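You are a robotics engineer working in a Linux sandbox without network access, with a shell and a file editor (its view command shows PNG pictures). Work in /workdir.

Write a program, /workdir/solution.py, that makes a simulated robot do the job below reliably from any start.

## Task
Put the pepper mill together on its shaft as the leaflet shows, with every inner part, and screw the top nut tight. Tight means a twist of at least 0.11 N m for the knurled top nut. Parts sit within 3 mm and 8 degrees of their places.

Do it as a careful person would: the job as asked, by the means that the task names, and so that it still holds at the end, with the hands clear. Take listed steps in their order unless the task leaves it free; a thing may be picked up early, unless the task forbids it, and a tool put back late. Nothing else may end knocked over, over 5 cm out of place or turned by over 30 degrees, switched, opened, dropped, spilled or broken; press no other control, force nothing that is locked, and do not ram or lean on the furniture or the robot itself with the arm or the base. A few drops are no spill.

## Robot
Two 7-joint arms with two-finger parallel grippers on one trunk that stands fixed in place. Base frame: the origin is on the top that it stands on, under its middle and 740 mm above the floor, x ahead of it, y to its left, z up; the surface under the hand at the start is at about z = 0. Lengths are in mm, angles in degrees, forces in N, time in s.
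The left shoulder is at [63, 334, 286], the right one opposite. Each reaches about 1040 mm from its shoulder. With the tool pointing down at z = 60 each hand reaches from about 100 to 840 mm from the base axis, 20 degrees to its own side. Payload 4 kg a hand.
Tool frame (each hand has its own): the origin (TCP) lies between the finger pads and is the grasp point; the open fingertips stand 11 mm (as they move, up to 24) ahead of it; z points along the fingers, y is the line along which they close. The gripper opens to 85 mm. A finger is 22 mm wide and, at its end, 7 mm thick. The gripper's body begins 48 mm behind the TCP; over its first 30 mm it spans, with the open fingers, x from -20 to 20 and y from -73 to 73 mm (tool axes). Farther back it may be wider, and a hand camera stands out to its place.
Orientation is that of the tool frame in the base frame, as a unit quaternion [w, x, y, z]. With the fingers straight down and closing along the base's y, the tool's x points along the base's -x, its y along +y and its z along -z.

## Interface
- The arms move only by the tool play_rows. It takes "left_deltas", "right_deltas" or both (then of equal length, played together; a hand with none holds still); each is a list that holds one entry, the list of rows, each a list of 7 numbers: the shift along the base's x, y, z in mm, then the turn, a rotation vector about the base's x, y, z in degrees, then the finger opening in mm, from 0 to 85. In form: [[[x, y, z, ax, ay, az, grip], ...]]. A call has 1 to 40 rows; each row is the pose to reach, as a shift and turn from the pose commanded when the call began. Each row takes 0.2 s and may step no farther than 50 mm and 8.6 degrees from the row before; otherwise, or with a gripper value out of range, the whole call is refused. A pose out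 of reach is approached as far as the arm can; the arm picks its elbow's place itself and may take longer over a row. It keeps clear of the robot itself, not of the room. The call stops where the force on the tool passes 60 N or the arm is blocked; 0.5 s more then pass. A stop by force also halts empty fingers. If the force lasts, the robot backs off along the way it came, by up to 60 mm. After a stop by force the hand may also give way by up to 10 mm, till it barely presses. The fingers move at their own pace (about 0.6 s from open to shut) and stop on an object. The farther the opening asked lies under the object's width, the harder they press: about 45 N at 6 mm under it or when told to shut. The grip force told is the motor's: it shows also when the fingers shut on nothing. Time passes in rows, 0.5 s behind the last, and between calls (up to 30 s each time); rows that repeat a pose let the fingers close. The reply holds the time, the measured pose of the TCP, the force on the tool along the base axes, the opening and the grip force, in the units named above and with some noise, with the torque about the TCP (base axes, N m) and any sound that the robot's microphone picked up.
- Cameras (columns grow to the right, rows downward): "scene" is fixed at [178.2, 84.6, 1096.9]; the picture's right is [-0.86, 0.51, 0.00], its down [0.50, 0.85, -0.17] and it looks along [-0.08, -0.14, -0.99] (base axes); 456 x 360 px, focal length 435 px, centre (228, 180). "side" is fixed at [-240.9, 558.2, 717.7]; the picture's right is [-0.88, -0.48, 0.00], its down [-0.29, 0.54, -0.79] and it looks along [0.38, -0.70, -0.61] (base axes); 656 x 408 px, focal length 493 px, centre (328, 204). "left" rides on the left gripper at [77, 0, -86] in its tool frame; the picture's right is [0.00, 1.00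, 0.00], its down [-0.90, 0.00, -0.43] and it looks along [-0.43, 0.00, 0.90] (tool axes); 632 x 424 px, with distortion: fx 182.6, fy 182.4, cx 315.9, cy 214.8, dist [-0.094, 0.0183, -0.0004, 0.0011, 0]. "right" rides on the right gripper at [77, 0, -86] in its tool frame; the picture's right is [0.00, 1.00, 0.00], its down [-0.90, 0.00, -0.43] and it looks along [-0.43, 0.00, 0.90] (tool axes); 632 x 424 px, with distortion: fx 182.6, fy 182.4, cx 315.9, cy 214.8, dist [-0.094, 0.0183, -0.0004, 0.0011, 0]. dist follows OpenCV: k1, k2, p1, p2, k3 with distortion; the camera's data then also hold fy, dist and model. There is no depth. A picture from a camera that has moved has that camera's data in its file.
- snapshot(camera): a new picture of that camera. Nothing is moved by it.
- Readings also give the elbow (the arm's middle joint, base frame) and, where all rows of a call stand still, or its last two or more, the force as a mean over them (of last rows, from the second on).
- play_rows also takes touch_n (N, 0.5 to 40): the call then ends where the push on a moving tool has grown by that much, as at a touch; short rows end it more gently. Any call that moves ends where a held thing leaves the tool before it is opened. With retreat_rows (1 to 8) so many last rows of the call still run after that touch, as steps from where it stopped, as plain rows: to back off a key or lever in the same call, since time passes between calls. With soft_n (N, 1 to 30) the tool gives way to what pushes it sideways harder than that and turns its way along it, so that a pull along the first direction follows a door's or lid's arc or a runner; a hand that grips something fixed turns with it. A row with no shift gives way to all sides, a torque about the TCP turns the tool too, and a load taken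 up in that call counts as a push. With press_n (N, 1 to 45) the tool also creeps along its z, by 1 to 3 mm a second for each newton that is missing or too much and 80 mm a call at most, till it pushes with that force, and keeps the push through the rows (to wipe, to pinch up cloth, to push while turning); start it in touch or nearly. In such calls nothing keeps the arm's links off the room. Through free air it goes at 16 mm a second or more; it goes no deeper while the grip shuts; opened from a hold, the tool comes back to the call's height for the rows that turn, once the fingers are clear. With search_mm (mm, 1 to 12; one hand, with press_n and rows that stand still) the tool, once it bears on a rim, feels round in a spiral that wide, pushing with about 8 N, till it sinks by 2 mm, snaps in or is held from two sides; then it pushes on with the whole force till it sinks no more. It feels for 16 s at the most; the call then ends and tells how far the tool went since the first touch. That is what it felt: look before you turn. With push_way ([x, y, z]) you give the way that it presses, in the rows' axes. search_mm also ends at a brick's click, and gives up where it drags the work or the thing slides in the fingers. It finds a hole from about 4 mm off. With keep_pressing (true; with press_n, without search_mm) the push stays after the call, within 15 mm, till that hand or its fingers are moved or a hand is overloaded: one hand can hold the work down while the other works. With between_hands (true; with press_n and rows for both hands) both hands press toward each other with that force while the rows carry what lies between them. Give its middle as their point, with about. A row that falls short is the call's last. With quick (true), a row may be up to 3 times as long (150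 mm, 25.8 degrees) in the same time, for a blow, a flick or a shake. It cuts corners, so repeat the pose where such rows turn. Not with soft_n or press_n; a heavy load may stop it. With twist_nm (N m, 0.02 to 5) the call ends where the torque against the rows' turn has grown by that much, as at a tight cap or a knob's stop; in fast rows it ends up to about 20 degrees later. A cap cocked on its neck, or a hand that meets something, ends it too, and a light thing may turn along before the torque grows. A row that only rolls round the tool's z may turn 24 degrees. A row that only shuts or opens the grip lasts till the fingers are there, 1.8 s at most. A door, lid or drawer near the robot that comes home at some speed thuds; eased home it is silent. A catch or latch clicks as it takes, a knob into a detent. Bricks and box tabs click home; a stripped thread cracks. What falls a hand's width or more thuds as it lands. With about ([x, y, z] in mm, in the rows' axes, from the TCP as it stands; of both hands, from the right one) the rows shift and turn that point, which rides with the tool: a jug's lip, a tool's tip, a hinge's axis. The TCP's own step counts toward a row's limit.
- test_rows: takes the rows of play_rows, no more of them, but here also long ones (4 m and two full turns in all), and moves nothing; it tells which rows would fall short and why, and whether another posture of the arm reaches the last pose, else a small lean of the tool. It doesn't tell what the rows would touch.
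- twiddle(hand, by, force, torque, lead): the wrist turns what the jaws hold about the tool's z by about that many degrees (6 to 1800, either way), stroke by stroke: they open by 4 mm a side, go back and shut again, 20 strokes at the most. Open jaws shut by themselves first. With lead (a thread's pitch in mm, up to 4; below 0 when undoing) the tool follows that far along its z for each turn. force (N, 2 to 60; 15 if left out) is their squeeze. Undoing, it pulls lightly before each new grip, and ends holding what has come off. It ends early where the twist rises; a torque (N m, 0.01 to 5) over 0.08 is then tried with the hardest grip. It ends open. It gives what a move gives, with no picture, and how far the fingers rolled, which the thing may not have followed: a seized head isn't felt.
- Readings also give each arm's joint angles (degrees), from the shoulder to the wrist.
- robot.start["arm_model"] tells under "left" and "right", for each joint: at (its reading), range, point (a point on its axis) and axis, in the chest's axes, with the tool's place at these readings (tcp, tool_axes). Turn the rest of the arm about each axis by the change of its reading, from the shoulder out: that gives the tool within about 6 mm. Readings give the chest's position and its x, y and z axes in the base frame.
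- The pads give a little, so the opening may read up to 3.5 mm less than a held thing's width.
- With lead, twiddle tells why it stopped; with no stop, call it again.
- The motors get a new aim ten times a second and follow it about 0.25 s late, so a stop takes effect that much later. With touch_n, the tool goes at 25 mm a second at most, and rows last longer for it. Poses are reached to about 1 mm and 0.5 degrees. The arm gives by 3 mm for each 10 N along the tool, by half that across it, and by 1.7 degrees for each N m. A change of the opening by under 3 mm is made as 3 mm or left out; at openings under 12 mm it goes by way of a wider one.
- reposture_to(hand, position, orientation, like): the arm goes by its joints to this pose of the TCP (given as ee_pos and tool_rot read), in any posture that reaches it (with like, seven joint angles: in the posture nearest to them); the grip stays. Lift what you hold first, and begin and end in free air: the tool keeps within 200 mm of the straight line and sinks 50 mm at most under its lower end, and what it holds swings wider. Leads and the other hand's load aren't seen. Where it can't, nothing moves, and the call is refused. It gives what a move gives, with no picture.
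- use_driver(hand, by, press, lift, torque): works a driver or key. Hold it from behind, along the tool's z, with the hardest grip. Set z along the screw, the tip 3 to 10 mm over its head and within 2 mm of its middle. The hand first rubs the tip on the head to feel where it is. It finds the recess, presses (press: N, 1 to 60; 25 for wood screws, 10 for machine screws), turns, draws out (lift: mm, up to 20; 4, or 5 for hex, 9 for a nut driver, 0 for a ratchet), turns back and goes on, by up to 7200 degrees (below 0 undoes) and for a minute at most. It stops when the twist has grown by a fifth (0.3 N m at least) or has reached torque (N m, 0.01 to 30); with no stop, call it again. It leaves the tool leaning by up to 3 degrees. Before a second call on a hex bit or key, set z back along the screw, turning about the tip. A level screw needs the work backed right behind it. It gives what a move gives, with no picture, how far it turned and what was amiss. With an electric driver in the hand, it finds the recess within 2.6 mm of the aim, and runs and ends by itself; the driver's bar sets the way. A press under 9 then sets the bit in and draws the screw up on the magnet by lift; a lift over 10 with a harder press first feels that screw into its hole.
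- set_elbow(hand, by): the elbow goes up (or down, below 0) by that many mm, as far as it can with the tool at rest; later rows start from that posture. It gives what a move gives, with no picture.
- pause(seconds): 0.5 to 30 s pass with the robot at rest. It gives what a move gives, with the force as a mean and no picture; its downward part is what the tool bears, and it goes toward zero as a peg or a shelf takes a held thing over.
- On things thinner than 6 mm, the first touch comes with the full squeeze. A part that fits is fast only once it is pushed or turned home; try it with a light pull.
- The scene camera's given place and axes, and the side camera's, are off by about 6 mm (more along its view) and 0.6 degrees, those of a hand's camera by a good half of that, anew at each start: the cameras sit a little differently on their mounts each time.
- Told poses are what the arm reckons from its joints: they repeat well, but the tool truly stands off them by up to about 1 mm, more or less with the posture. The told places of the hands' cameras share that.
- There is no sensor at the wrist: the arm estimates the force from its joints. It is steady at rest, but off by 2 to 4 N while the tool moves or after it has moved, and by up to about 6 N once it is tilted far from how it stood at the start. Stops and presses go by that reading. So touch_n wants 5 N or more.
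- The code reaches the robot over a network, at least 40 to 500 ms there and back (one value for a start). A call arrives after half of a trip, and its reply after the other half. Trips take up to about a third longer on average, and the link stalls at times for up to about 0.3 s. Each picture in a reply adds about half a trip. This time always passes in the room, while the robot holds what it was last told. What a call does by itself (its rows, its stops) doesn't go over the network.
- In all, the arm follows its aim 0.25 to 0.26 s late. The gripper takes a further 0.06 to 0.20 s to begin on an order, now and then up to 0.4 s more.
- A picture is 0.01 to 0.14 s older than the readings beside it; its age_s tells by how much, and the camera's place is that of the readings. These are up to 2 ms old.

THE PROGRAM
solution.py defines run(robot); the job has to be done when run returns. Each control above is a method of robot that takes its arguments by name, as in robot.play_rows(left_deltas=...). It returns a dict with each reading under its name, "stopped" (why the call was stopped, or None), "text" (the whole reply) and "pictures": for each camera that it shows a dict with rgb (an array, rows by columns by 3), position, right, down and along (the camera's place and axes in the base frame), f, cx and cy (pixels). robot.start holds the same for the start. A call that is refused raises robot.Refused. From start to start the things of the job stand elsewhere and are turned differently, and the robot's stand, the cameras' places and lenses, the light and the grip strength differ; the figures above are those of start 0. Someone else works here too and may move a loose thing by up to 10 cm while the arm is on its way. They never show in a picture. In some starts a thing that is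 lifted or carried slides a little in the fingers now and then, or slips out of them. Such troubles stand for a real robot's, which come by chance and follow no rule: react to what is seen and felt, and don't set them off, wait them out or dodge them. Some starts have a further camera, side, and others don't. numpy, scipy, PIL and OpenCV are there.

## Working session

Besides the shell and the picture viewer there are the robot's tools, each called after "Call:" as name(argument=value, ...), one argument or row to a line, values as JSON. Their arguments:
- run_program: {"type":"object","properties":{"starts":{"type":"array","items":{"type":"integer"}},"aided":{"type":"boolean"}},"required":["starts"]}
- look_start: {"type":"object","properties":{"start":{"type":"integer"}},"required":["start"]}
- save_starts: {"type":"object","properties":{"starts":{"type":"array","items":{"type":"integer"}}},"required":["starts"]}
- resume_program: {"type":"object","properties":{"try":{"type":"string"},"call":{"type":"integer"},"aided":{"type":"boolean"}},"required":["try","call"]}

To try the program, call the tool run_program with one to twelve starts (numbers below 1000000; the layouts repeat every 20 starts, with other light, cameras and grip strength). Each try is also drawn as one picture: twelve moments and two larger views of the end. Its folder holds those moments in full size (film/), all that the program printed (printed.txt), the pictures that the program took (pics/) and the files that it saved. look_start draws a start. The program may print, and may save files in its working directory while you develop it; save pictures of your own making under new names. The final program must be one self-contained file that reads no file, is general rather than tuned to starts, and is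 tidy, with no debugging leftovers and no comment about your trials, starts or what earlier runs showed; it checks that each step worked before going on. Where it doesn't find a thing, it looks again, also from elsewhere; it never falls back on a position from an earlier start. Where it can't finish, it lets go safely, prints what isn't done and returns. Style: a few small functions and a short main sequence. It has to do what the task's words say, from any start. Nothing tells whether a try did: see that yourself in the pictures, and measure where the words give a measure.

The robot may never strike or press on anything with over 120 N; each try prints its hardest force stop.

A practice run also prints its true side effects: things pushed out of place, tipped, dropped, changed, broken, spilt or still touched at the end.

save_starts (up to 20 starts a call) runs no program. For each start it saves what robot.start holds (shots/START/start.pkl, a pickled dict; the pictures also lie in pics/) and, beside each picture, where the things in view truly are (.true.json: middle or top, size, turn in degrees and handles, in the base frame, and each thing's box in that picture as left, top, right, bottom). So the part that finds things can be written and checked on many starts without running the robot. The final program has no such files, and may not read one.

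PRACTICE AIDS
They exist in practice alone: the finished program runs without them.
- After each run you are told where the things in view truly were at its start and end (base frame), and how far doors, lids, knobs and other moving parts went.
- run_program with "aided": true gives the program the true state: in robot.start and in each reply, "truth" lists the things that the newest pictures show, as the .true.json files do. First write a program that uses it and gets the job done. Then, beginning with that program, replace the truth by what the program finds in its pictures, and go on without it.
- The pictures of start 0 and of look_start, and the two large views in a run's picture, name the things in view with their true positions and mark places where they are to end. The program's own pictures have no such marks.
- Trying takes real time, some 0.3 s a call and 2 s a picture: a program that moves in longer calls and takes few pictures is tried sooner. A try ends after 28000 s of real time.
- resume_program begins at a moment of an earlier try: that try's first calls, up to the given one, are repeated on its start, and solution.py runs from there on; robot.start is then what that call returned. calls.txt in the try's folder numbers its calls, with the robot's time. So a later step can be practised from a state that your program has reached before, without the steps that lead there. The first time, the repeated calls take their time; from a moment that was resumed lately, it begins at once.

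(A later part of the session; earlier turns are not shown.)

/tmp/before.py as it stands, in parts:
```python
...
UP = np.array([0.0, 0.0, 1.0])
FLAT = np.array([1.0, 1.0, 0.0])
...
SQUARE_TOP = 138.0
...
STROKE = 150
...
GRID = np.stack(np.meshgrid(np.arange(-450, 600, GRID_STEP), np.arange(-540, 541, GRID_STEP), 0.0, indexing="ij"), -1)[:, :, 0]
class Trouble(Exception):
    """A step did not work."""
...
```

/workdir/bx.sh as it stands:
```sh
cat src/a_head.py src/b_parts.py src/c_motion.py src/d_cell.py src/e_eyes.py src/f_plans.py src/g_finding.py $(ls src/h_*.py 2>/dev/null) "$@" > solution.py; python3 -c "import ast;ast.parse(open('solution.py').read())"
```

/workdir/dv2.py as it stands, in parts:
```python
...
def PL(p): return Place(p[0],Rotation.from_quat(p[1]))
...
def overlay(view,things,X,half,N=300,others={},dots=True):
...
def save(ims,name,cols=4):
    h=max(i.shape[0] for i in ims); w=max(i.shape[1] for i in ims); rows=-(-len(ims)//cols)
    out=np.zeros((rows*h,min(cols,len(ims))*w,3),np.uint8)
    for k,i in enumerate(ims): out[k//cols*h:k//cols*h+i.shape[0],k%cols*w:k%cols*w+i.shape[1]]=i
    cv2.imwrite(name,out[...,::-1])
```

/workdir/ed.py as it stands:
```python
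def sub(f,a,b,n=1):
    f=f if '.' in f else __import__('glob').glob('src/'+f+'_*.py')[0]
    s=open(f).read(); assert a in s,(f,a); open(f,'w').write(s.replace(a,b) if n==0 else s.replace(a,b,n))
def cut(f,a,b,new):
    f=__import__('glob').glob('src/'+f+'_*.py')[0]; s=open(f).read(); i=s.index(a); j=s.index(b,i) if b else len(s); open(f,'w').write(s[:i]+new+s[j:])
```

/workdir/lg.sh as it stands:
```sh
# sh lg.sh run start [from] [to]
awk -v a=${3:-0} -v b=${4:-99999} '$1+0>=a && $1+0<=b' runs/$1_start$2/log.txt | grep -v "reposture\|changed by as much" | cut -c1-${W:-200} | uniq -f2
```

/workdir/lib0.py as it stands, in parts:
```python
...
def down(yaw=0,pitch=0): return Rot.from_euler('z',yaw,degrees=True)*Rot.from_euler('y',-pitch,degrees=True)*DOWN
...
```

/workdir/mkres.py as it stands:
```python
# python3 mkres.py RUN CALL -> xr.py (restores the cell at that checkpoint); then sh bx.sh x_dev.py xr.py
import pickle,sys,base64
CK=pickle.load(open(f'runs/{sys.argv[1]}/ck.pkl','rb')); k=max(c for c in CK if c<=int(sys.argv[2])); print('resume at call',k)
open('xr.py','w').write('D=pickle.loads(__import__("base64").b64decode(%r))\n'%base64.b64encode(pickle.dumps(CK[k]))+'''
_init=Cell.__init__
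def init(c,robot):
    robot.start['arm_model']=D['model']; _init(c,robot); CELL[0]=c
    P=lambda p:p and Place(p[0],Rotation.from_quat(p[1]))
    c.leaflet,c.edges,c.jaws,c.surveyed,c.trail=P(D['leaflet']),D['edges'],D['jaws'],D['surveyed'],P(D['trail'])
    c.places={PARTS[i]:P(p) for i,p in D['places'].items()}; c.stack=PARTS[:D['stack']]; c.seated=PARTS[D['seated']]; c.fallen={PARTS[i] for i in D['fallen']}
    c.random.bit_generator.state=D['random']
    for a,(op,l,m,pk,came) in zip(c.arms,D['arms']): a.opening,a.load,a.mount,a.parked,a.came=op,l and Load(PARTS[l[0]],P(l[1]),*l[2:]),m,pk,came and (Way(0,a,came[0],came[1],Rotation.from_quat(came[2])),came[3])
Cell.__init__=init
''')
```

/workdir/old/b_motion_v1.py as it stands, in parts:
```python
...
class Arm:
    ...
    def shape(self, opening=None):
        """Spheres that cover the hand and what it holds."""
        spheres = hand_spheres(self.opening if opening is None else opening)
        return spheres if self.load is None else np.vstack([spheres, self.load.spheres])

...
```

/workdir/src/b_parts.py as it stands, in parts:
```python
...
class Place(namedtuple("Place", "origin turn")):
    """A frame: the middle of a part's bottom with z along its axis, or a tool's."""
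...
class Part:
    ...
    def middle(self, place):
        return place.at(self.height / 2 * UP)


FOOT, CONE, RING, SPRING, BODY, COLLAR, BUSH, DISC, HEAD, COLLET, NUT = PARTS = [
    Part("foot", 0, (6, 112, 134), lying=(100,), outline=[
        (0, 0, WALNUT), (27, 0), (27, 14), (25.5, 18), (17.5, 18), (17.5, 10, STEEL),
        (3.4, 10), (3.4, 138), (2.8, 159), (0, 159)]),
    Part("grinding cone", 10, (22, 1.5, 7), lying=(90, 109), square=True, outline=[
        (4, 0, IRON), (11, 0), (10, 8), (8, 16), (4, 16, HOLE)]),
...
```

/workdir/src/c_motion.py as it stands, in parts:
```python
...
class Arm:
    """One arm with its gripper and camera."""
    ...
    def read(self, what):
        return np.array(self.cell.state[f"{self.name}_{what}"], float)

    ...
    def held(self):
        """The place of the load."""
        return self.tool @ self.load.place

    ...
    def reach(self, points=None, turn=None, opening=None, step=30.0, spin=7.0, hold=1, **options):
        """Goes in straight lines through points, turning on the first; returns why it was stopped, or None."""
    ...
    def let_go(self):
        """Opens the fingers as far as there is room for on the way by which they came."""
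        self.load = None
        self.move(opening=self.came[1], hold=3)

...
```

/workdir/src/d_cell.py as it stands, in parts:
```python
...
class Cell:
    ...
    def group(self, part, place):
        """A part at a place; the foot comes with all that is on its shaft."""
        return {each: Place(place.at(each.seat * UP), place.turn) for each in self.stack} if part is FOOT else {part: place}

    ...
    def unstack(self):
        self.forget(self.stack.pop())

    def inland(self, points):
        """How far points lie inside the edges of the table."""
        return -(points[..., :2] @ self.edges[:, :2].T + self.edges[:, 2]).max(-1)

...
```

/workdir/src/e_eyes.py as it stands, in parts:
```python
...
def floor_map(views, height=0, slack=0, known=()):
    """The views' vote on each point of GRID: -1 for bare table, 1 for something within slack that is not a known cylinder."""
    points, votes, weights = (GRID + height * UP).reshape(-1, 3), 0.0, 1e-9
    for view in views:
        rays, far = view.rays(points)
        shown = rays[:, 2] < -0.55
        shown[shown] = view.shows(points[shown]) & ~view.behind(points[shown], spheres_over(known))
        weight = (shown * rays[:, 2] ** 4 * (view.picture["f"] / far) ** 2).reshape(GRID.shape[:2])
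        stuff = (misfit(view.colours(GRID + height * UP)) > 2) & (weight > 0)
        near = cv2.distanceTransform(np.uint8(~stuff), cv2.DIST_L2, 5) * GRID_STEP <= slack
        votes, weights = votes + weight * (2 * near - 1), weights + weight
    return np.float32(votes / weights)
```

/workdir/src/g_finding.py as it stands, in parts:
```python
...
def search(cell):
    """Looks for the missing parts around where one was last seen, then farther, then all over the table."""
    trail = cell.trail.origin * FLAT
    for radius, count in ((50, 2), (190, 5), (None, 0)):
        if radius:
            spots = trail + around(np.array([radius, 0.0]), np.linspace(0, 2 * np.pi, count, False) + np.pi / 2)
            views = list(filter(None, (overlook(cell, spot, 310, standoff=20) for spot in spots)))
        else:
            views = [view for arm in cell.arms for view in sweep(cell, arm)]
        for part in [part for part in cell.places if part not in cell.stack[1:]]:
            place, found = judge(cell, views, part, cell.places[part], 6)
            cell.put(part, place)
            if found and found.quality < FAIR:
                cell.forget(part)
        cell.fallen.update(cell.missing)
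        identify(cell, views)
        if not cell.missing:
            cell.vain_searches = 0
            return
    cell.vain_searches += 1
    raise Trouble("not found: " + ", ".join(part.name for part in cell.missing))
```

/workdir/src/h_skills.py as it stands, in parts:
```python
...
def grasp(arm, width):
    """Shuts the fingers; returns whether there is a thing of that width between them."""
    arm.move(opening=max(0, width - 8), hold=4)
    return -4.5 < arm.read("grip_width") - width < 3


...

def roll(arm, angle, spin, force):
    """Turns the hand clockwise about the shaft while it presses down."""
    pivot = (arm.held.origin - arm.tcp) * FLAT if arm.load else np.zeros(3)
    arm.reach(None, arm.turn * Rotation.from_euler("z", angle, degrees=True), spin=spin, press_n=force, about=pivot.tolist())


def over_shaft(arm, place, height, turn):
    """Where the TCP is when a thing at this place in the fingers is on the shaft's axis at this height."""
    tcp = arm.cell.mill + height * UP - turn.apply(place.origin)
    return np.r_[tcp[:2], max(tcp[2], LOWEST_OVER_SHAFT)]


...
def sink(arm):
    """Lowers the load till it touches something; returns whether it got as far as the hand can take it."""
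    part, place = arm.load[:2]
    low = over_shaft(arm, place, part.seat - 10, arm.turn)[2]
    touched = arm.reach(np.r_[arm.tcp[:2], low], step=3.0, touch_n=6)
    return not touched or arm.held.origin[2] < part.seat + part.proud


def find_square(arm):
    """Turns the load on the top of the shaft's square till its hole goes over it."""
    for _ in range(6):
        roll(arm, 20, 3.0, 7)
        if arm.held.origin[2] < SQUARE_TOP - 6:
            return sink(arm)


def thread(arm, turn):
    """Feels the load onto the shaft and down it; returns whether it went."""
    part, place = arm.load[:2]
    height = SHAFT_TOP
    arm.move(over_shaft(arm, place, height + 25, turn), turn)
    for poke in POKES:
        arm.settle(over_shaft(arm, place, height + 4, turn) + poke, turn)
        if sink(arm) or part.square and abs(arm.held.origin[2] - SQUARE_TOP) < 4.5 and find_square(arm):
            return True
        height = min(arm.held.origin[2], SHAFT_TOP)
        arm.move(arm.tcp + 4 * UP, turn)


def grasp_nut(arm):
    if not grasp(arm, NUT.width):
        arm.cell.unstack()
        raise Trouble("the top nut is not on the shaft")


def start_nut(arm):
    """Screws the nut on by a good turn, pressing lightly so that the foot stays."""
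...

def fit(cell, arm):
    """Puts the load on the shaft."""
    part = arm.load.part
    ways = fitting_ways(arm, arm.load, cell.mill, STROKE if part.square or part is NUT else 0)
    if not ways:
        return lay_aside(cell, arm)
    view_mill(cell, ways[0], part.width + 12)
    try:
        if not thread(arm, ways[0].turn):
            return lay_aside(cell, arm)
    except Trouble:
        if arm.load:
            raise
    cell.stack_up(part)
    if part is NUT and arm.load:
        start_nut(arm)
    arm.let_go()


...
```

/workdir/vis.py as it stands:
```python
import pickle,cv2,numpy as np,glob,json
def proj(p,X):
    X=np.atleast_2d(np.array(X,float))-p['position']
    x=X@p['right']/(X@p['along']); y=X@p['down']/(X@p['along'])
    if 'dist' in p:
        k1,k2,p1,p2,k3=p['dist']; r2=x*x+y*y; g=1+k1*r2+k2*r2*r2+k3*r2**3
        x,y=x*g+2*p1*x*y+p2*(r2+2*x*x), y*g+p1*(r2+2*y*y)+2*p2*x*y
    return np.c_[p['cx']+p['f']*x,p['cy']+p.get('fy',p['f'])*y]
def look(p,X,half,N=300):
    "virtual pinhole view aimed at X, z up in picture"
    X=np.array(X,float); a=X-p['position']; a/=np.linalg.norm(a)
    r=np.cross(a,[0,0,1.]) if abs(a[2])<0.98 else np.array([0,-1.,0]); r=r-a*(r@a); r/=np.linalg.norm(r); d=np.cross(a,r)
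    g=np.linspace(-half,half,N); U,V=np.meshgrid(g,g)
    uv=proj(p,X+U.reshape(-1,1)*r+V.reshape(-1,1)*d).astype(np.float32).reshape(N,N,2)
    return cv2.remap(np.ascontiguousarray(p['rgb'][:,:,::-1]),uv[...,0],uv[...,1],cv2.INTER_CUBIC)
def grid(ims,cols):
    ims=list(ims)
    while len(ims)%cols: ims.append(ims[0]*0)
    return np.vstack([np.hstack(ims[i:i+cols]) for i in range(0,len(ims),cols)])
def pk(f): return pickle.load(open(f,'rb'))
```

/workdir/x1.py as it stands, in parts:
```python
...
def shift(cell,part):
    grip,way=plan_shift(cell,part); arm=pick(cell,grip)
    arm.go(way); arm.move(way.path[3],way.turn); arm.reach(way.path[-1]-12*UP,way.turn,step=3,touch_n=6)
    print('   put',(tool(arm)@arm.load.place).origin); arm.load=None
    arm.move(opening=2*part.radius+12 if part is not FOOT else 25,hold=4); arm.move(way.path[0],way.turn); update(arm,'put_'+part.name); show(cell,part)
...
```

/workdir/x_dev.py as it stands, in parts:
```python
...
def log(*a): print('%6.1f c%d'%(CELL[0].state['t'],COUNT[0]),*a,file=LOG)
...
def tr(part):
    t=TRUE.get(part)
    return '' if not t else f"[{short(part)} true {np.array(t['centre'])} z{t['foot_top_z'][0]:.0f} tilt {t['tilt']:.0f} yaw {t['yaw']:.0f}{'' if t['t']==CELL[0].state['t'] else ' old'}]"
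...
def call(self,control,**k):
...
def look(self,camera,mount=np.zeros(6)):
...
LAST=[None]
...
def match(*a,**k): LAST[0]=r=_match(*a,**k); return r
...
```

```bash
cd /workdir && python3 - <<'E'
from ed import *
cut('h','def roll(arm','def over_shaft','''def roll(arm, pivot, angle, spin, force):
    """Turns the hand clockwise about the upright line through pivot while it presses down."""
    turn = arm.turn * Rotation.from_euler("z", angle, degrees=True)
    arm.reach(None, turn, spin=spin, press_n=force, about=((pivot - arm.tcp) * FLAT).tolist())


''')
sub('h','roll(arm, 20, 3.0, 7)','roll(arm, arm.held.origin, 20, 3.0, 7)')
sub('h','''def thread(arm, turn):''','''def catch_thread(arm):
    """Gives the nut a stroke; returns whether its thread took, so that the mill comes along when it is lifted and moved."""
    cell, load, pivot = arm.cell, arm.load, arm.held.origin
    arm.load = None
    roll(arm, pivot, STROKE, 8.0, 8)
    low, high, aside = arm.tcp, arm.tcp + 7 * UP, arm.turn.apply([0, 1, 0])
    arm.reach([high, high + 10 * aside], step=3.0, hold=3)
    caught = match([arm.look()], cell.group(FOOT, cell.places[FOOT]), 12).shift @ aside > 5
    arm.reach([high, low] if caught else high, step=3.0, hold=2)
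    arm.load = None if caught else load
    return caught


def thread(arm, turn):''')
sub('h','''        if sink(arm) or part.square and abs(arm.held.origin[2] - SQUARE_TOP) < 4.5 and find_square(arm):
            return True
''','''        down = sink(arm) or part.square and abs(arm.held.origin[2] - SQUARE_TOP) < 4.5 and find_square(arm)
        if down and (part is not NUT or catch_thread(arm)):
            return True
''')
cut('h','def grasp_nut','def fit(cell','')
sub('h','''    if part is NUT and arm.load:
        start_nut(arm)
''','')
sub('h','''    grasp_nut(arm)
    arm.let_go()
    for _ in range(10):''','''    if not grasp(arm, NUT.width):
        cell.unstack()
        raise Trouble("the top nut is not on the shaft")
    arm.let_go()
    for _ in range(10):''')
sub('e','''points, votes, weights = (GRID + height * UP).reshape(-1, 3), 0.0, 1e-9''','''points, votes, weights = (GRID + height * UP).reshape(-1, 3), np.zeros(GRID.shape[:2]), 1e-9''')
sub('g','''for spot in spots)))''','''for spot in spots[cell.inland(spots) > 0])))''')
E
grep -n "cell.inland(spots) > 0" -B3 -A3 src/g_finding.py; awk 'length>128' src/*.py
cat > x_nut.py <<'E'

# ---- logs the start of the nut
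_ct=catch_thread
_lk=Arm.look
def catch_thread(a):
    c=a.cell
    c.call('snapshot',camera=a.name); log('   before roll',a.tcp-c.mill,tr(NUT),tr(FOOT),'mill',c.mill)
    def lk(a):
        v=_lk(a); log('   lifted',a.tcp-c.mill,a.read('wrist_force'),a.read('grip_width'),tr(NUT),tr(FOOT)); return v
    Arm.look=lk
    try: r=_ct(a)
    finally: Arm.look=_lk
    log('   caught',r,LAST[0].shift,'q %.2f'%LAST[0].quality,'along %.1f'%(LAST[0].shift@a.turn.apply([0,1,0])),a.read('wrist_force'))
    c.call('snapshot',camera=a.name); log('     ',tr(NUT),tr(FOOT))
    return r
E
python3 mkres.py 044_start103 383; sh bx.sh x_dev.py xr.py x_nut.py
```

```text
228-    for radius, count in ((50, 2), (190, 5), (None, 0)):
229-        if radius:
230-            spots = trail + around(np.array([radius, 0.0]), np.linspace(0, 2 * np.pi, count, False) + np.pi / 2)
231:            views = list(filter(None, (overlook(cell, spot, 310, standoff=20) for spot in spots[cell.inland(spots) > 0])))
232-        else:
233-            views = [view for arm in cell.arms for view in sweep(cell, arm)]
234-        for part in [part for part in cell.places if part not in cell.stack[1:]]:
resume at call 383
```

Call:
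resume_program(
  try="044_start103",
  call=383,
  aided=true,
)

```text
start 103: the program ran to its end; ended at 979 s after 147 calls; force stops 0; side effects: mill cup on the floor; picture: runs/045_start103/film.png
truly, at the start (base frame, mm): pepper mill foot middle [308.0, -213.0, 80.0], turned -57.0 degrees; grinding cone middle [247.0, 93.0, 8.0], turned 99.0 degrees; grinding ring middle [48.0, 187.0, 9.0], turned -152.0 degrees; mill spring middle [94.0, 246.0, 9.0], turned 153.0 degrees; mill body middle [198.0, -133.0, 46.0], turned 170.0 degrees; maple collar middle [153.0, 358.0, 5.0], turned 148.0 degrees; guide bush middle [281.0, -290.0, 9.0], turned -8.0 degrees; drive disc middle [309.0, -85.0, 5.0], turned 24.0 degrees; mill head middle [94.0, -16.0, 20.0], turned -26.0 degrees; brass collet middle [134.0, -282.0, 4.0], turned -128.0 degrees; knurled top nut middle [81.0, -163.0, 9.0], turned 60.0 degrees; leaflet middle [486.0, -48.0, 133.0], turned -97.0 degrees; blackwood handle middle [300.0, -690.0, 40.0], turned 90.0 degrees; purpleheart handle middle [300.0, -780.0, 40.0], turned 90.0 degrees; padauk handle middle [210.0, -690.0, 40.0], turned 90.0 degrees; boxwood handle middle [210.0, -780.0, 40.0], turned 90.0 degrees
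truly, at the end (base frame, mm): pepper mill foot middle [266.0, -353.0, 25.0], turned 109.0 degrees; grinding cone middle [325.0, -337.0, 26.0], turned 105.0 degrees; grinding ring middle [324.0, -338.0, 26.0], turned 112.0 degrees; mill body middle [280.0, -350.0, 26.0], turned 104.0 degrees; maple collar middle [245.0, -359.0, 26.0], turned 107.0 degrees; guide bush middle [236.0, -361.0, 25.0], turned -76.0 degrees; drive disc middle [212.0, -368.0, 23.0], turned 105.0 degrees; mill head middle [174.0, -386.0, 25.0], turned -53.0 degrees; knurled top nut middle [304.0, -213.0, 9.0], turned 58.0 degrees; walnut spindle middle [260.0, 605.0, 57.0], turned 90.0 degrees; walnut spindle middle [260.0, 655.0, 57.0], turned 90.0 degrees; walnut spindle middle [260.0, 555.0, 57.0], turned 90.0 degrees; walnut spindle middle [260.0, 705.0, 57.0], turned 90.0 degrees; padauk handle middle [210.0, -690.0, 40.0], turned 90.0 degrees; acorn finial middle [140.0, 535.0, 12.0], turned 90.0 degrees; boxwood handle middle [210.0, -780.0, 40.0], turned 90.0 degrees
Trouble: the foot is gone from its place
Trouble: the foot is not between the fingers
Trouble: the foot has moved
Trouble: the foot has moved
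Trouble: the foot has moved
Trouble: the foot has moved
Trouble: the foot is not between the fingers
Trouble: the foot has moved
Trouble: the foot has moved
Trouble: the foot has moved
Trouble: the foot is not between the fingers
Trouble: the foot has moved
Not done: screwing the top nut tight
```

```bash
cd /workdir && W=260 sh lg.sh 045 103 | head -60
```

```text
 726.4 c0 take nut left score 16 lean 0 at [  80.7 -162.7    0. ] tilt 0 -> fit
 745.2 c7   follow nut moved [ 1.7 -0.6] err [ 1.3 -0.3] q 1.74
 747.5 c9   follow nut moved [ 1.1 -0.4] err [ 2.4 -0.7] q 1.70
 756.2 c15   grasp 21 reads 20.7 42.5 True
 756.2 c16   carry from level 3
 763.9 c20   follow foot moved [ 0.  -0.5] err [ 0.  -1.3] q 2.85
 763.9 c20   in hand: slid 4.0 true-believed [ 2.1 -0.1 -3.3] [nut true [ 295. -187.  203.] z194 tilt 0 yaw -151]
 772.0 c26   sink nut [ -0.   -0.5 155.4] [-0.6 -0.9 -0.2] True
 772.0 c27    before roll [ -0.2   0.1 185.1] [nut true [ 310. -214.  168.] z159 tilt 0 yaw -150] [foot true [ 309. -212.   80.] z0 tilt 0 yaw -71] mill [ 309.  -212.3    0. ]
 779.4 c30    lifted [  5.9   8.3 186.4] [-0.9 -0.8  0.4] 20.7 [nut true [ 313. -203.  169.] z160 tilt 1 yaw 60] [foot true [ 306. -211.   80.] z0 tilt 0 yaw -71]
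 781.5 c31    caught False [-3.6  1.   0. ] q 2.14 along -1.0 [0.7 0.  0.3]
 781.5 c32       [nut true [ 307. -213.  176.] z166 tilt 1 yaw 60] [foot true [ 306. -211.   80.] z0 tilt 0 yaw -71]
 791.9 c37   sink nut [  1.   -0.5 155.3] [-1.2 -1.2  0. ] True
 791.9 c38    before roll [  0.8   0.  185. ] [nut true [ 311. -215.  168.] z159 tilt 0 yaw -150] [foot true [ 306. -211.   80.] z0 tilt 0 yaw -71] mill [ 309.  -212.3    0. ]
 799.3 c40   sound ['heard: thud, thud']
 799.3 c41    lifted [  7.2   7.8 186.7] [ 0.2 -0.7 -0.4] 20.7 [nut true [ 314. -203.  170.] z160 tilt 1 yaw 60] [foot true [ 235. -310.   25.] z-15 tilt 91 yaw -35]
 802.1 c42    caught True [17. 17.  0.] q -2.50 along 23.2 [-0.9  0.3  0.4]
 802.1 c43       [nut true [ 306. -213.  169.] z160 tilt 1 yaw 60] [foot true [ 235. -310.   25.] z-15 tilt 91 yaw -35]
 803.7 c44   sound ['heard: thud']
 817.8 c52 TROUBLE in follow : the foot is gone from its place
 817.8 c52 search ['foot'] [ 309.  -212.3    0. ]
 859.5 c70 examine foot [ 280.3 -247.7   30.4] tilt 100 -> (array([ 232.2, -313.8,   16.6]), 100, -127) q 1.84 [foot true [ 235. -310.   25.] z-15 tilt 91 yaw -35]
 859.5 c70 found [('foot', 100, '[foot true [ 235. -310.   25.] z-15 tilt 91 yaw -35]')]
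 883.0 c80   follow foot moved [ 2.8 -0.2] err [ 0. -4.] q 1.91
 885.5 c82   follow foot moved [-1.1  1. ] err [-1.1 -3. ] q 2.15
 890.0 c85   holder left lean 0.9 score 14 [-1.9  9.1 -7.5] [ 1.4 -2.3  0.6]
 891.9 c86   grasp 54.0 reads 46.0 0.1 False
 891.9 c86 TROUBLE in tighten : the foot is not between the fingers
 899.8 c91 TROUBLE in follow : the foot has moved
 912.7 c103   follow foot moved [4.1 2. ] err [ -0.6 -13.1] q 1.44
 915.3 c105   follow foot moved [7.  2.8] err [  6.5 -10.4] q 1.82
 922.1 c110   holder left lean 0.9 score 7 [-4.7  7.8 -7.5] [ 1.2 -0.8  0.7]
 924.1 c111   grasp 54.0 reads 46.0 0.2 False
 924.1 c111 TROUBLE in tighten : the foot is not between the fingers
 930.9 c116 TROUBLE in follow : the foot has moved
 933.9 c119   follow foot moved [ 1.8 -4.5] err [  4.5 -17.3] q 0.54
 936.5 c121 TROUBLE in follow : the foot has moved
 948.0 c129   follow foot moved [-0.8  0. ] err [  8.  -15.7] q 0.65
 950.5 c131   follow foot moved [ 3.2 -6.4] err [ 11.2 -22.1] q 1.34
 957.3 c136   holder left lean 0.9 score 18 [-4.1  7.4 -7.1] [ 1.1 -0.4  1. ]
 959.1 c137   grasp 54.0 reads 46.0 0.0 False
 959.1 c137 TROUBLE in tighten : the foot is not between the fingers
 966.1 c142 TROUBLE in follow : the foot has moved
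 978.7 c146 END cpu 14
 978.7 c147 [foot true [ 266. -353.   25.] z-12 tilt 91 yaw 109]
 978.7 c147 [cone true [ 325. -337.   26.] z12 tilt 91 yaw 105]
 978.7 c147 [ring true [ 324. -338.   26.] z4 tilt 92 yaw 112]
 978.7 c147 [spring true [ 303. -344.   25.] z18 tilt 91 yaw -75 old]
 978.7 c147 [body true [ 280. -350.   26.] z-2 tilt 91 yaw 104]
 978.7 c147 [collar true [ 245. -359.   26.] z-1 tilt 90 yaw 107]
 978.7 c147 [bush true [ 236. -361.   25.] z3 tilt 91 yaw -76]
 978.7 c147 [disc true [ 212. -368.   23.] z4 tilt 91 yaw 105]
 978.7 c147 [head true [ 174. -386.   25.] z-8 tilt 124 yaw -53]
 978.7 c147 [collet true [-207.  158. -736.] z-740 tilt 0 yaw -160 old]
 978.7 c147 [nut true [ 304. -213.    9.] z0 tilt 0 yaw 58]
```

View /workdir/runs/045_start103/film.png

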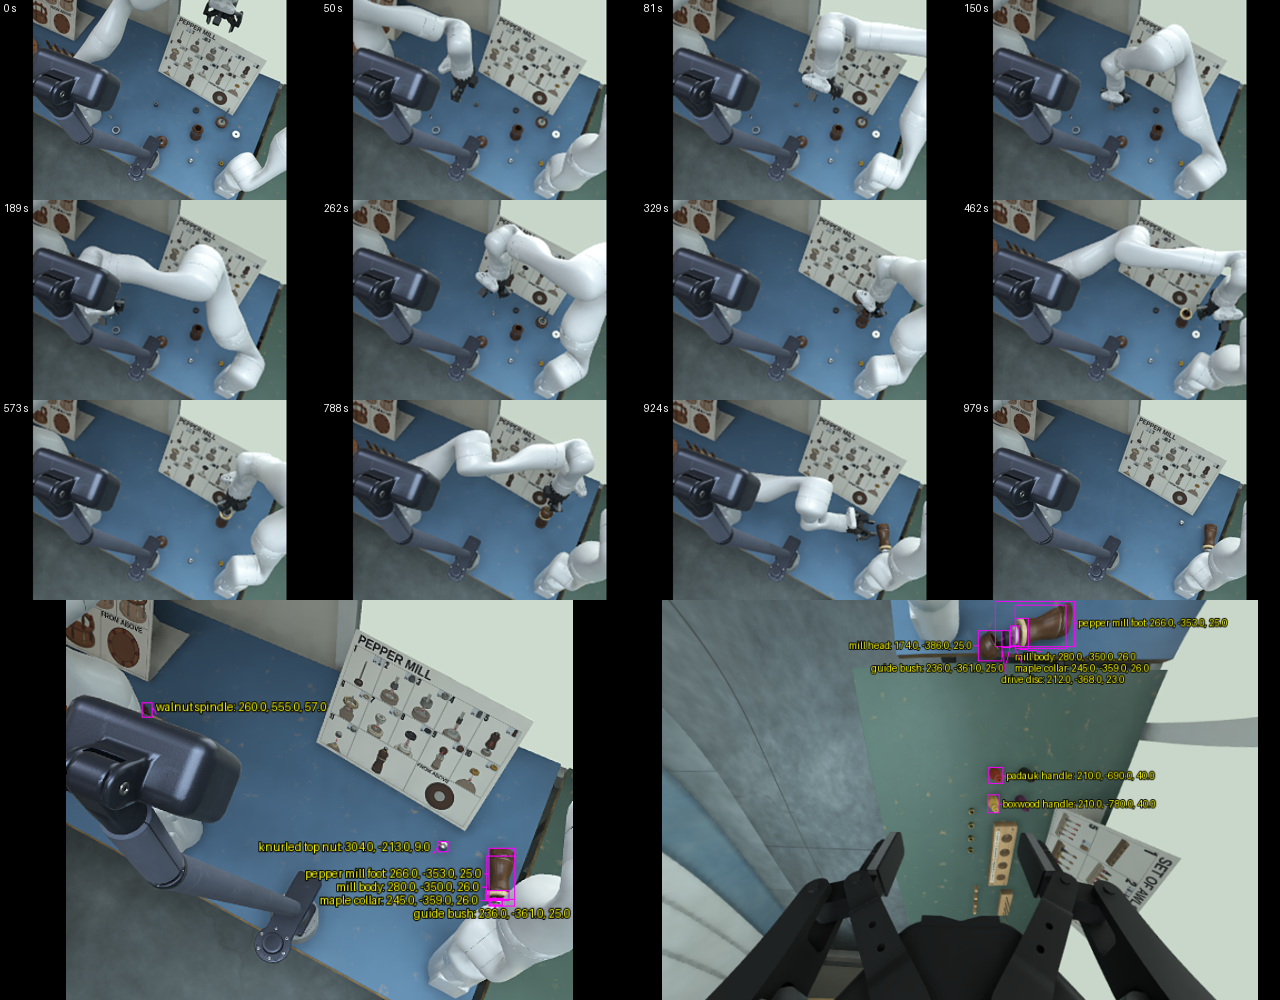

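```bash
cd /workdir
for d in runs/0[34]*_start*; do [ -f $d/log.txt ] || continue; python3 - $d <<'E'
import sys,re
L=open(sys.argv[1]+'/log.txt').read().split('\n')
for i,l in enumerate(L):
    if 'in hand' in l and '[nut true' in l:
        f=[x for x in L[max(0,i-2):i] if 'follow foot' in x]
        s=[x for x in L[i:i+4] if 'sink nut' in x]
        p=[x for x in L[max(0,i-9):i] if 'follow nut' in x]
        g=lambda p,x:(re.search(p,x[-1]) or [0,'?'])[1] if x else '?'
        print(sys.argv[1][5:],'| pick',g(r'err (\[.*?\])',p),'| foot',g(r'err (\[.*?\])',f),'|',g(r'slid (\S+)',[l]),g(r'believed (\[.*?\])',[l]),'| sink',g(r'nut (\[.*?\])',s[:1]))
E
done | sed -E 's/ +/ /g'
```

```text
032_start14 | pick [-1. -0.1] | foot [-0.7 0. ] | 2.3 [ 0.3 -0.3 -1.9] | sink [ 0.8 -0.1 155.9]
032_start16 | pick [1.4 1.2] | foot [1.1 1.1] | 2.8 [ 0.4 0.3 -2.8] | sink [ -0.6 -0.1 155. ]
032_start19 | pick [-1.9 -0.2] | foot [-1.3 -1.3] | 0.8 [ 0.9 -0.3 -0.8] | sink [ 0.3 0.1 157.7]
033_start11 | pick [ 0.3 -0.3] | foot [0.9 0.6] | 0.3 [-0. -0.3 -0.8] | sink [ 0.3 -0.3 157.3]
033_start17 | pick [-1.9 1.1] | foot [-1.1 -0.6] | 8.4 [ 1.7 -0.2 -7.3] | sink [ -0.2 -1.1 150. ]
033_start8 | pick [0.4 0.8] | foot [-0.1 0.9] | -1.4 [-1.2 -0. 1.7] | sink [ -0.7 -0.4 159.6]
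033_start9 | pick [ 2.7 -0.5] | foot [ 1.1 -0.1] | 3.4 [ 1.7 -0.4 -3.3] | sink [ -0.1 -1.4 156.1]
034_start40 | pick [ 1.3 -0.2] | foot [ 1.2 -0.9] | -0.1 [-0.7 0.8 -0.2] | sink [ -0.4 -1.1 157.4]
034_start43 | pick [ 0.1 -0.4] | foot [-1.1 -0.7] | -0.5 [-0.8 0.5 0.8] | sink [ -0.4 -0.6 158.3]
034_start45 | pick [0.3 0. ] | foot [-1. 0.1] | 0.5 [-0.4 0.5 -0.3] | sink [ 0.9 0.6 157. ]
034_start46 | pick [ 0.3 -0.8] | foot [-0.2 -0.6] | 0.7 [-0.3 -0.3 -0.9] | sink [ -0.5 0.1 156.6]
034_start50 | pick [ 1.5 -0.4] | foot [ 0.8 -0.4] | 1.0 [ 1.1 -0.4 -1. ] | sink [ 1.1 0.4 156.6]
034_start53 | pick [-1.1 0.9] | foot [-1. 0.7] | 0.3 [ 0.9 -0.3 -0.7] | sink [ -0.5 -0.5 156.8]
034_start58 | pick [-0.6 -0.9] | foot [ 0.4 -2. ] | -0.6 [ 0.9 -0.5 0.6] | sink [ -0.1 0.4 158.1]
035_start41 | pick [ 0.4 -0.4] | foot [-1.5 -1.1] | -0.6 [-0.4 -0.2 1.1] | sink [ -0.3 -1.2 159.1]
035_start42 | pick [0.4 1.2] | foot [-0.8 0.4] | 6.2 [-0.7 0.3 -5.9] | sink [ -1. -0.3 151.9]
035_start47 | pick [0.2 1.1] | foot [-1.3 -0.7] | -1.5 [1.4 0.1 1.4] | sink [ 0.4 0.3 159.3]
035_start48 | pick [-0.6 0.9] | foot [-1.7 -0.5] | 0.2 [0.6 0.2 0.4] | sink [ -0.2 -0.4 157.8]
035_start52 | pick [ 2. -0.6] | foot [1. 0.6] | 1.2 [ 1.6 0.4 -1.8] | sink [ 0.9 0.3 156.5]
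035_start55 | pick [-0.1 0. ] | foot [ 0.2 -0.4] | -1.8 [-0. -0.2 0.7] | sink [ 0.2 0.1 158.5]
035_start56 | pick [-0.4 0.9] | foot [-0.2 0.2] | -4.4 [0.6 0.1 4.1] | sink [ 0.3 0.6 161.8]
035_start56 | pick [-0.9 1. ] | foot [-2.2 0.4] | -1.5 [-1. 0.6 2. ] | sink [ -0.7 -0.3 160.8]
035_start64 | pick [-0.2 -0.5] | foot [-0.1 0.6] | -0.3 [-0.3 0.2 0.9] | sink [ 0.3 -0.3 158.6]
036_start43 | pick [ 0.7 -0.5] | foot [-1.3 0.4] | 0.0 [0.1 0.3 0.1] | sink [ -0.2 0. 157.3]
036_start49 | pick [-0.2 -0.9] | foot [-0.2 -0.8] | 3.7 [-0.1 -0.5 -3.6] | sink [ 0.3 0.5 154.3]
036_start50 | pick [ 0.6 -0.8] | foot [-0.6 0.8] | 2.1 [ 1. 0.2 -2.2] | sink [ 1. -0.2 155.6]
036_start53 | pick [-0.6 -0.1] | foot [0.8 0.9] | 0.9 [-0.5 -0.1 -0.7] | sink [ -0.1 -0.4 154.3]
036_start55 | pick [-0.3 -0.4] | foot [ 0. -1.5] | 0.3 [ 0.1 -0.3 -0.4] | sink [ -0.8 0.5 157.7]
037_start44 | pick [-0.8 -0.9] | foot [-0.5 -0.8] | 0.6 [ 1. 0.1 -0.4] | sink [ -0. 0.5 157.4]
037_start61 | pick [0.9 0.1] | foot [-0.2 -1. ] | 8.5 [ 4.5 0.9 -8.7] | sink [ -0.5 -0.6 150.6]
037_start61 | pick [-0.2 0. ] | foot [-0.2 -0.2] | 3.0 [-0.1 0.5 -3.6] | sink [ 0.2 0.1 154.6]
037_start63 | pick [-1.9 0.1] | foot [-1.4 -0.5] | 1.3 [ 0.8 -0.1 -1.5] | sink [ -0.4 -0.2 156.6]
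037_start66 | pick [-0.7 0. ] | foot [-0.9 0.6] | 0.0 [ 1. -0.5 -0.3] | sink [ -0.3 -0.6 158.1]
037_start68 | pick [0.9 0.4] | foot [ 1.2 -0.1] | 0.3 [-1.8 -0.1 0.1] | sink [ 0.2 0.1 158.1]
037_start72 | pick [-1.8 -0.4] | foot [-1.1 0.2] | 0.6 [-0.6 0.2 -0.8] | sink [ -0.9 -0.1 157.4]
037_start76 | pick [0.2 0.4] | foot [0.1 0.3] | 1.4 [ 0.7 0.5 -2.3] | sink [ 0.7 0.1 155.8]
037_start78 | pick [ 0.4 -0.7] | foot [ 0.8 -0.8] | -0.1 [ 0.4 -0.5 -0. ] | sink [ -0.2 0.7 158.3]
040_start89 | pick [-0.9 0.4] | foot [-0.8 1.4] | -2.1 [-0.2 0.1 1.6] | sink [ -0.4 0.7 159.4]
040_start91 | pick [-0.7 -0.2] | foot [-0.9 -0.4] | 1.1 [ 1.1 -0.1 -0.6] | sink [ 0.6 0.1 157.1]
041_start81 | pick [0.7 0.8] | foot [-1.3 1.2] | 0.0 [0.4 0.5 0.6] | sink [ -0.7 0.2 158.2]
042_start93 | pick [-0.4 -1.2] | foot [ 0.3 -1.7] | 0.0 [1.1 0.1 0.5] | sink [ -0.3 0.2 157.8]
042_start94 | pick [-2.2 -0.9] | foot [-1.6 -1.2] | 0.3 [ 2.4 -0.4 0.2] | sink [ 0.1 -0.1 157.8]
042_start95 | pick [0.1 0.8] | foot [1.3 1. ] | 1.1 [-0. 0.1 -0.7] | sink [ -0.7 -0.5 156.7]
042_start96 | pick [ 0.6 -1.1] | foot [ 0.8 -0.5] | 0.1 [1. 0.5 0.2] | sink [ -0.2 1.1 158. ]
042_start97 | pick [0.8 1.1] | foot [ 1.2 -0.2] | 0.0 [ 0.8 -0.1 0.4] | sink [ 0.3 -0.1 158.3]
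042_start98 | pick [-0.3 0.5] | foot [-0.2 -1.1] | 5.5 [ 0.2 -0.8 0.5] | sink [ -0.2 0.7 158.4]
042_start99 | pick [-0.8 -0.1] | foot [-1.1 -0.4] | -0.7 [-0.4 -0. 0.5] | sink [ -0.2 -0.1 158.9]
044_start103 | pick [ 1.1 -1.1] | foot [ 0. -1.2] | 2.8 [ 1.4 -0.1 -2.3] | sink [ -0.2 -0.8 156.2]
044_start109 | pick [1.6 1.1] | foot [0.8 1.1] | -0.2 [ 1.2 -0.1 -0.4] | sink [ -0.5 -0.5 157.7]
045_start103 | pick [ 2.4 -0.7] | foot [ 0. -1.3] | 4.0 [ 2.1 -0.1 -3.3] | sink [ -0. -0.5 155.4]
```

```bash
cd /workdir && cat dv2.py && cat > nutst.py <<'E'
import sys,re,glob,pickle,numpy as np
from scipy.spatial.transform import Rotation as R
np.set_printoptions(precision=1,suppress=True)
V=lambda s:np.array(s.strip('[]').split(),float)
rows=[]
for d in sorted(glob.glob('runs/0[34]*_start*')):
    try: L=open(d+'/log.txt').read().split('\n')
    except: continue
    for i,l in enumerate(L):
        if 'in hand' in l and '[nut true' in l:
            t=int(float(l.split()[0])); f=glob.glob(d+'/v%04d_view_mill.pkl'%t)+glob.glob(d+'/v%04d_view_mill.pkl'%(t-1))
            if not f: continue
            P=pickle.load(open(f[0],'rb')); turn=R.from_quat(P['held'][2][1])
            fe=V(re.search(r'err (\[.*?\])',[x for x in L[i-2:i] if 'follow foot' in x][-1])[1]); e=V(re.search(r'believed (\[.*?\])',l)[1])
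            s=V(re.search(r'nut (\[.*?\])',[x for x in L[i:i+4] if 'sink nut' in x][0])[1])
            fe=turn.inv().apply([*fe,0])[:2]; s=turn.inv().apply([*s[:2],0])[:2]; m=fe+s+e[:2]
            rows.append([*e[:2],*fe,*s,*m]); 
            if np.hypot(*m)>2: print(d[5:],P['camera'],'hand',e[:2],'foot',fe,'settle',s,'miss',m,'%.1f'%np.hypot(*m))
rows=np.array(rows); np.set_printoptions(precision=2); print(len(rows),rows.mean(0),rows.std(0),np.corrcoef(rows[:,0],rows[:,2])[0,1])
E
python3 nutst.py; W=200 sh lg.sh 037 61 | awk '/take nut/{f=1} f' | head -24
```

```text
import pickle,sys,time,glob,os,numpy as np
exec(''.join(open(f).read() for f in ['src/a_head.py','src/b_parts.py','src/c_motion.py','src/d_cell.py','src/e_eyes.py','src/f_plans.py','src/g_finding.py']+sorted(glob.glob('src/h_*.py'))))
from vis import pk,grid,look as zoom
np.set_printoptions(suppress=True,precision=2,linewidth=170)
BY={p.name:p for p in PARTS}
def PL(p): return Place(p[0],Rotation.from_quat(p[1]))
def load(f):
    d=pickle.load(open(f,'rb')); d['picture']['rgb']=cv2.imdecode(d['picture']['rgb'],1)
    v=View(d['picture'],d['blockers'],d['mount']); v.d=d; v.f=f
    v.places={BY[n]:PL(p) for n,p in d['places'].items()}
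    v.true={}
    for t in d['truth'] or []:
        for part in PARTS:
            if t['name'].split()[-1]==part.name.split()[-1] and abs(t['centre'][1])<480: v.true[part]=t
    return v
def overlay(view,things,X,half,N=300,others={},dots=True):
    p=dict(view.picture); p['position']=view.eye; p['right'],p['down'],p['along']=view.axes.T
    im=zoom(p,X,half,N)[...,::-1]; im=np.ascontiguousarray((255*(im/255.)**0.7).astype(np.uint8)); a=unit(X-view.eye)
    if not things or not dots: return im
    sk=Sketch(view,things,others,True)
    r=np.cross(a,[0,0,1.]) if abs(a[2])<0.98 else np.array([0,-1.,0]); r=r-a*(r@a); r/=np.linalg.norm(r); d=np.cross(a,r)
    P=(sk.pairs[0]+sk.pairs[1])/2-view.eye; P=P/(P@a)[:,None]*np.linalg.norm(X-view.eye)
    for u,v in np.c_[P@r,P@d]/half*(N-1)/2+(N-1)/2: cv2.circle(im,(int(u*16),int(v*16)),10,(0,255,0),-1,cv2.LINE_AA,4)
    return im
class Robot:
    class Refused(Exception): pass
    def __init__(s,k): s.start=pickle.load(open(f'shots/{k%20}/start.pkl','rb'))
def save(ims,name,cols=4):
    h=max(i.shape[0] for i in ims); w=max(i.shape[1] for i in ims); rows=-(-len(ims)//cols)
    out=np.zeros((rows*h,min(cols,len(ims))*w,3),np.uint8)
    for k,i in enumerate(ims): out[k//cols*h:k//cols*h+i.shape[0],k%cols*w:k%cols*w+i.shape[1]]=i
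    cv2.imwrite(name,out[...,::-1])
033_start17 left hand [ 1.7 -0.2] foot [-0.7  1.1] settle [0.4 1.1] miss [1.4 1.9] 2.4
033_start9 left hand [ 1.7 -0.4] foot [ 0.4 -1. ] settle [1.3 0.5] miss [ 3.4 -1. ] 3.5
034_start43 left hand [-0.8  0.5] foot [0.1 1.3] settle [0.3 0.6] miss [-0.4  2.4] 2.5
035_start41 left hand [-0.4 -0.2] foot [-0.7  1.7] settle [0.3 1.2] miss [-0.8  2.7] 2.8
035_start42 left hand [-0.7  0.3] foot [-0.9  0.1] settle [-0.7  0.8] miss [-2.3  1.1] 2.6
035_start48 left hand [0.6 0.2] foot [-0.4  1.7] settle [0.2 0.4] miss [0.4 2.3] 2.3
035_start56 left hand [-1.   0.6] foot [-0.9  2. ] settle [0.1 0.8] miss [-1.8  3.4] 3.8
037_start61 left hand [4.5 0.9] foot [0.6 0.8] settle [0.1 0.8] miss [5.1 2.5] 5.7
040_start89 left hand [-0.2  0.1] foot [-1.6  0.4] settle [-0.8  0.2] miss [-2.5  0.7] 2.6
041_start81 left hand [0.4 0.5] foot [-1.8  0.1] settle [-0.6  0.4] miss [-2.   0.9] 2.2
042_start97 left hand [ 0.8 -0.1] foot [ 1.1 -0.4] settle [ 0.3 -0.1] miss [ 2.2 -0.6] 2.3
044_start103 left hand [ 1.4 -0.1] foot [1.  0.6] settle [0.6 0.6] miss [3.  1.1] 3.2
045_start103 left hand [ 2.1 -0.1] foot [1.1 0.6] settle [0.4 0.2] miss [3.7 0.8] 3.7
50 [ 0.48  0.02 -0.3   0.36  0.11  0.22  0.28  0.59] [1.04 0.37 0.91 0.77 0.51 0.49 1.46 1.  ] -0.18094581670381546
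 904.0 c434 take nut left score 16 lean 0 at [ 254.1 -228.9    0. ] tilt 0 -> fit
 930.7 c442   follow nut moved [0.6 0.3] err [0.7 0.4] q 2.07
 933.5 c444   follow nut moved [ 0.2 -0.3] err [0.9 0.1] q 1.64
 939.5 c447   grasp 21 reads 20.8 40.7 True
 939.5 c448   carry from level 0
 948.8 c452   follow foot moved [0.2 0.7] err [-0.2 -1. ] q 2.70
 948.8 c452   in hand: slid 8.5 true-believed [ 4.5  0.9 -8.7] [nut true [ 117. -145.  203.] z194 tilt 0 yaw -120]
 958.2 c458   sink nut [ -0.5  -0.6 150.6] [0.5 0.6 0. ] True
 965.4 c460   sound ['heard: thud']
 972.0 c462   grasp 21 reads 12.8 0.0 False
1008.3 c476   follow foot moved [ 2.2 -0.3] err [ 1.  -0.3] q 1.86
1011.5 c478   follow foot moved [-1.4 -0.9] err [-0.4 -1.2] q 1.99
1015.5 c480   holder left lean 0.9 score 14 [ 4.6  7.9 22.6] [ 0.8  1.3 -2.3]
1017.6 c481   grasp 54.0 reads 53.6 37.4 True
1028.0 c485   follow foot moved [1.3 1.1] err [ 0.9 -0.2] q 1.66
1037.4 c491   grasp 21 reads 13.6 0.1 False
1046.1 c494 TROUBLE in tighten : the top nut is not on the shaft
1046.1 c494 search ['top nut'] [ 137.9 -162.2  152. ]
1081.2 c511 examine nut [  96.1 -191.    10.5] tilt 90 -> (array([  90.9, -185.3,    9. ]), 0, 0) q 1.56 [nut true [  91. -185.    9.] z0 tilt 0 yaw 60]
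1081.2 c511 found [('nut', 0, '[nut true [  91. -185.    9.] z0 tilt 0 yaw 60]')]
1081.2 c511 take foot left score 12 lean 46 at [ 137.9 -162.2    0. ] tilt 0 -> put 0 flaw 0.0
1096.8 c515   follow foot moved [-1.5 -0.5] err [-0.6 -0.7] q 2.42
1099.7 c517   follow foot moved [0. 0.] err [-0.6 -0.7] unseen
1105.8 c520   grasp 54.0 reads 53.6 41.1 True
```

```bash
cd /workdir && cat > nv.py <<'E'
from dv2 import *
ims=[]
for r in '037_start61 033_start17 035_start42 035_start56 045_start103 036_start49 042_start94 036_start43'.split():
    got=0
    for f in sorted(glob.glob(f'runs/{r}/v*_take.pkl')+glob.glob(f'runs/{r}/v*_view_mill.pkl')):
        d=pickle.load(open(f,'rb'))
        if d['held'] and d['held'][0]=='top nut' and got<2:
            got+=1; v=load(f); held=PL(d['held'][1]); true=Place(np.array(v.true[NUT]['centre'])-9*UP,held.turn)
            im=overlay(v,{NUT:true},NUT.middle(true),22,N=300); cv2.putText(im,r[-7:]+f[-13:-4],(3,14),0,0.45,(255,255,0)); ims.append(im)
save(ims,'a.png',4)
E
python3 nv.py
```

```text
(no output)
```

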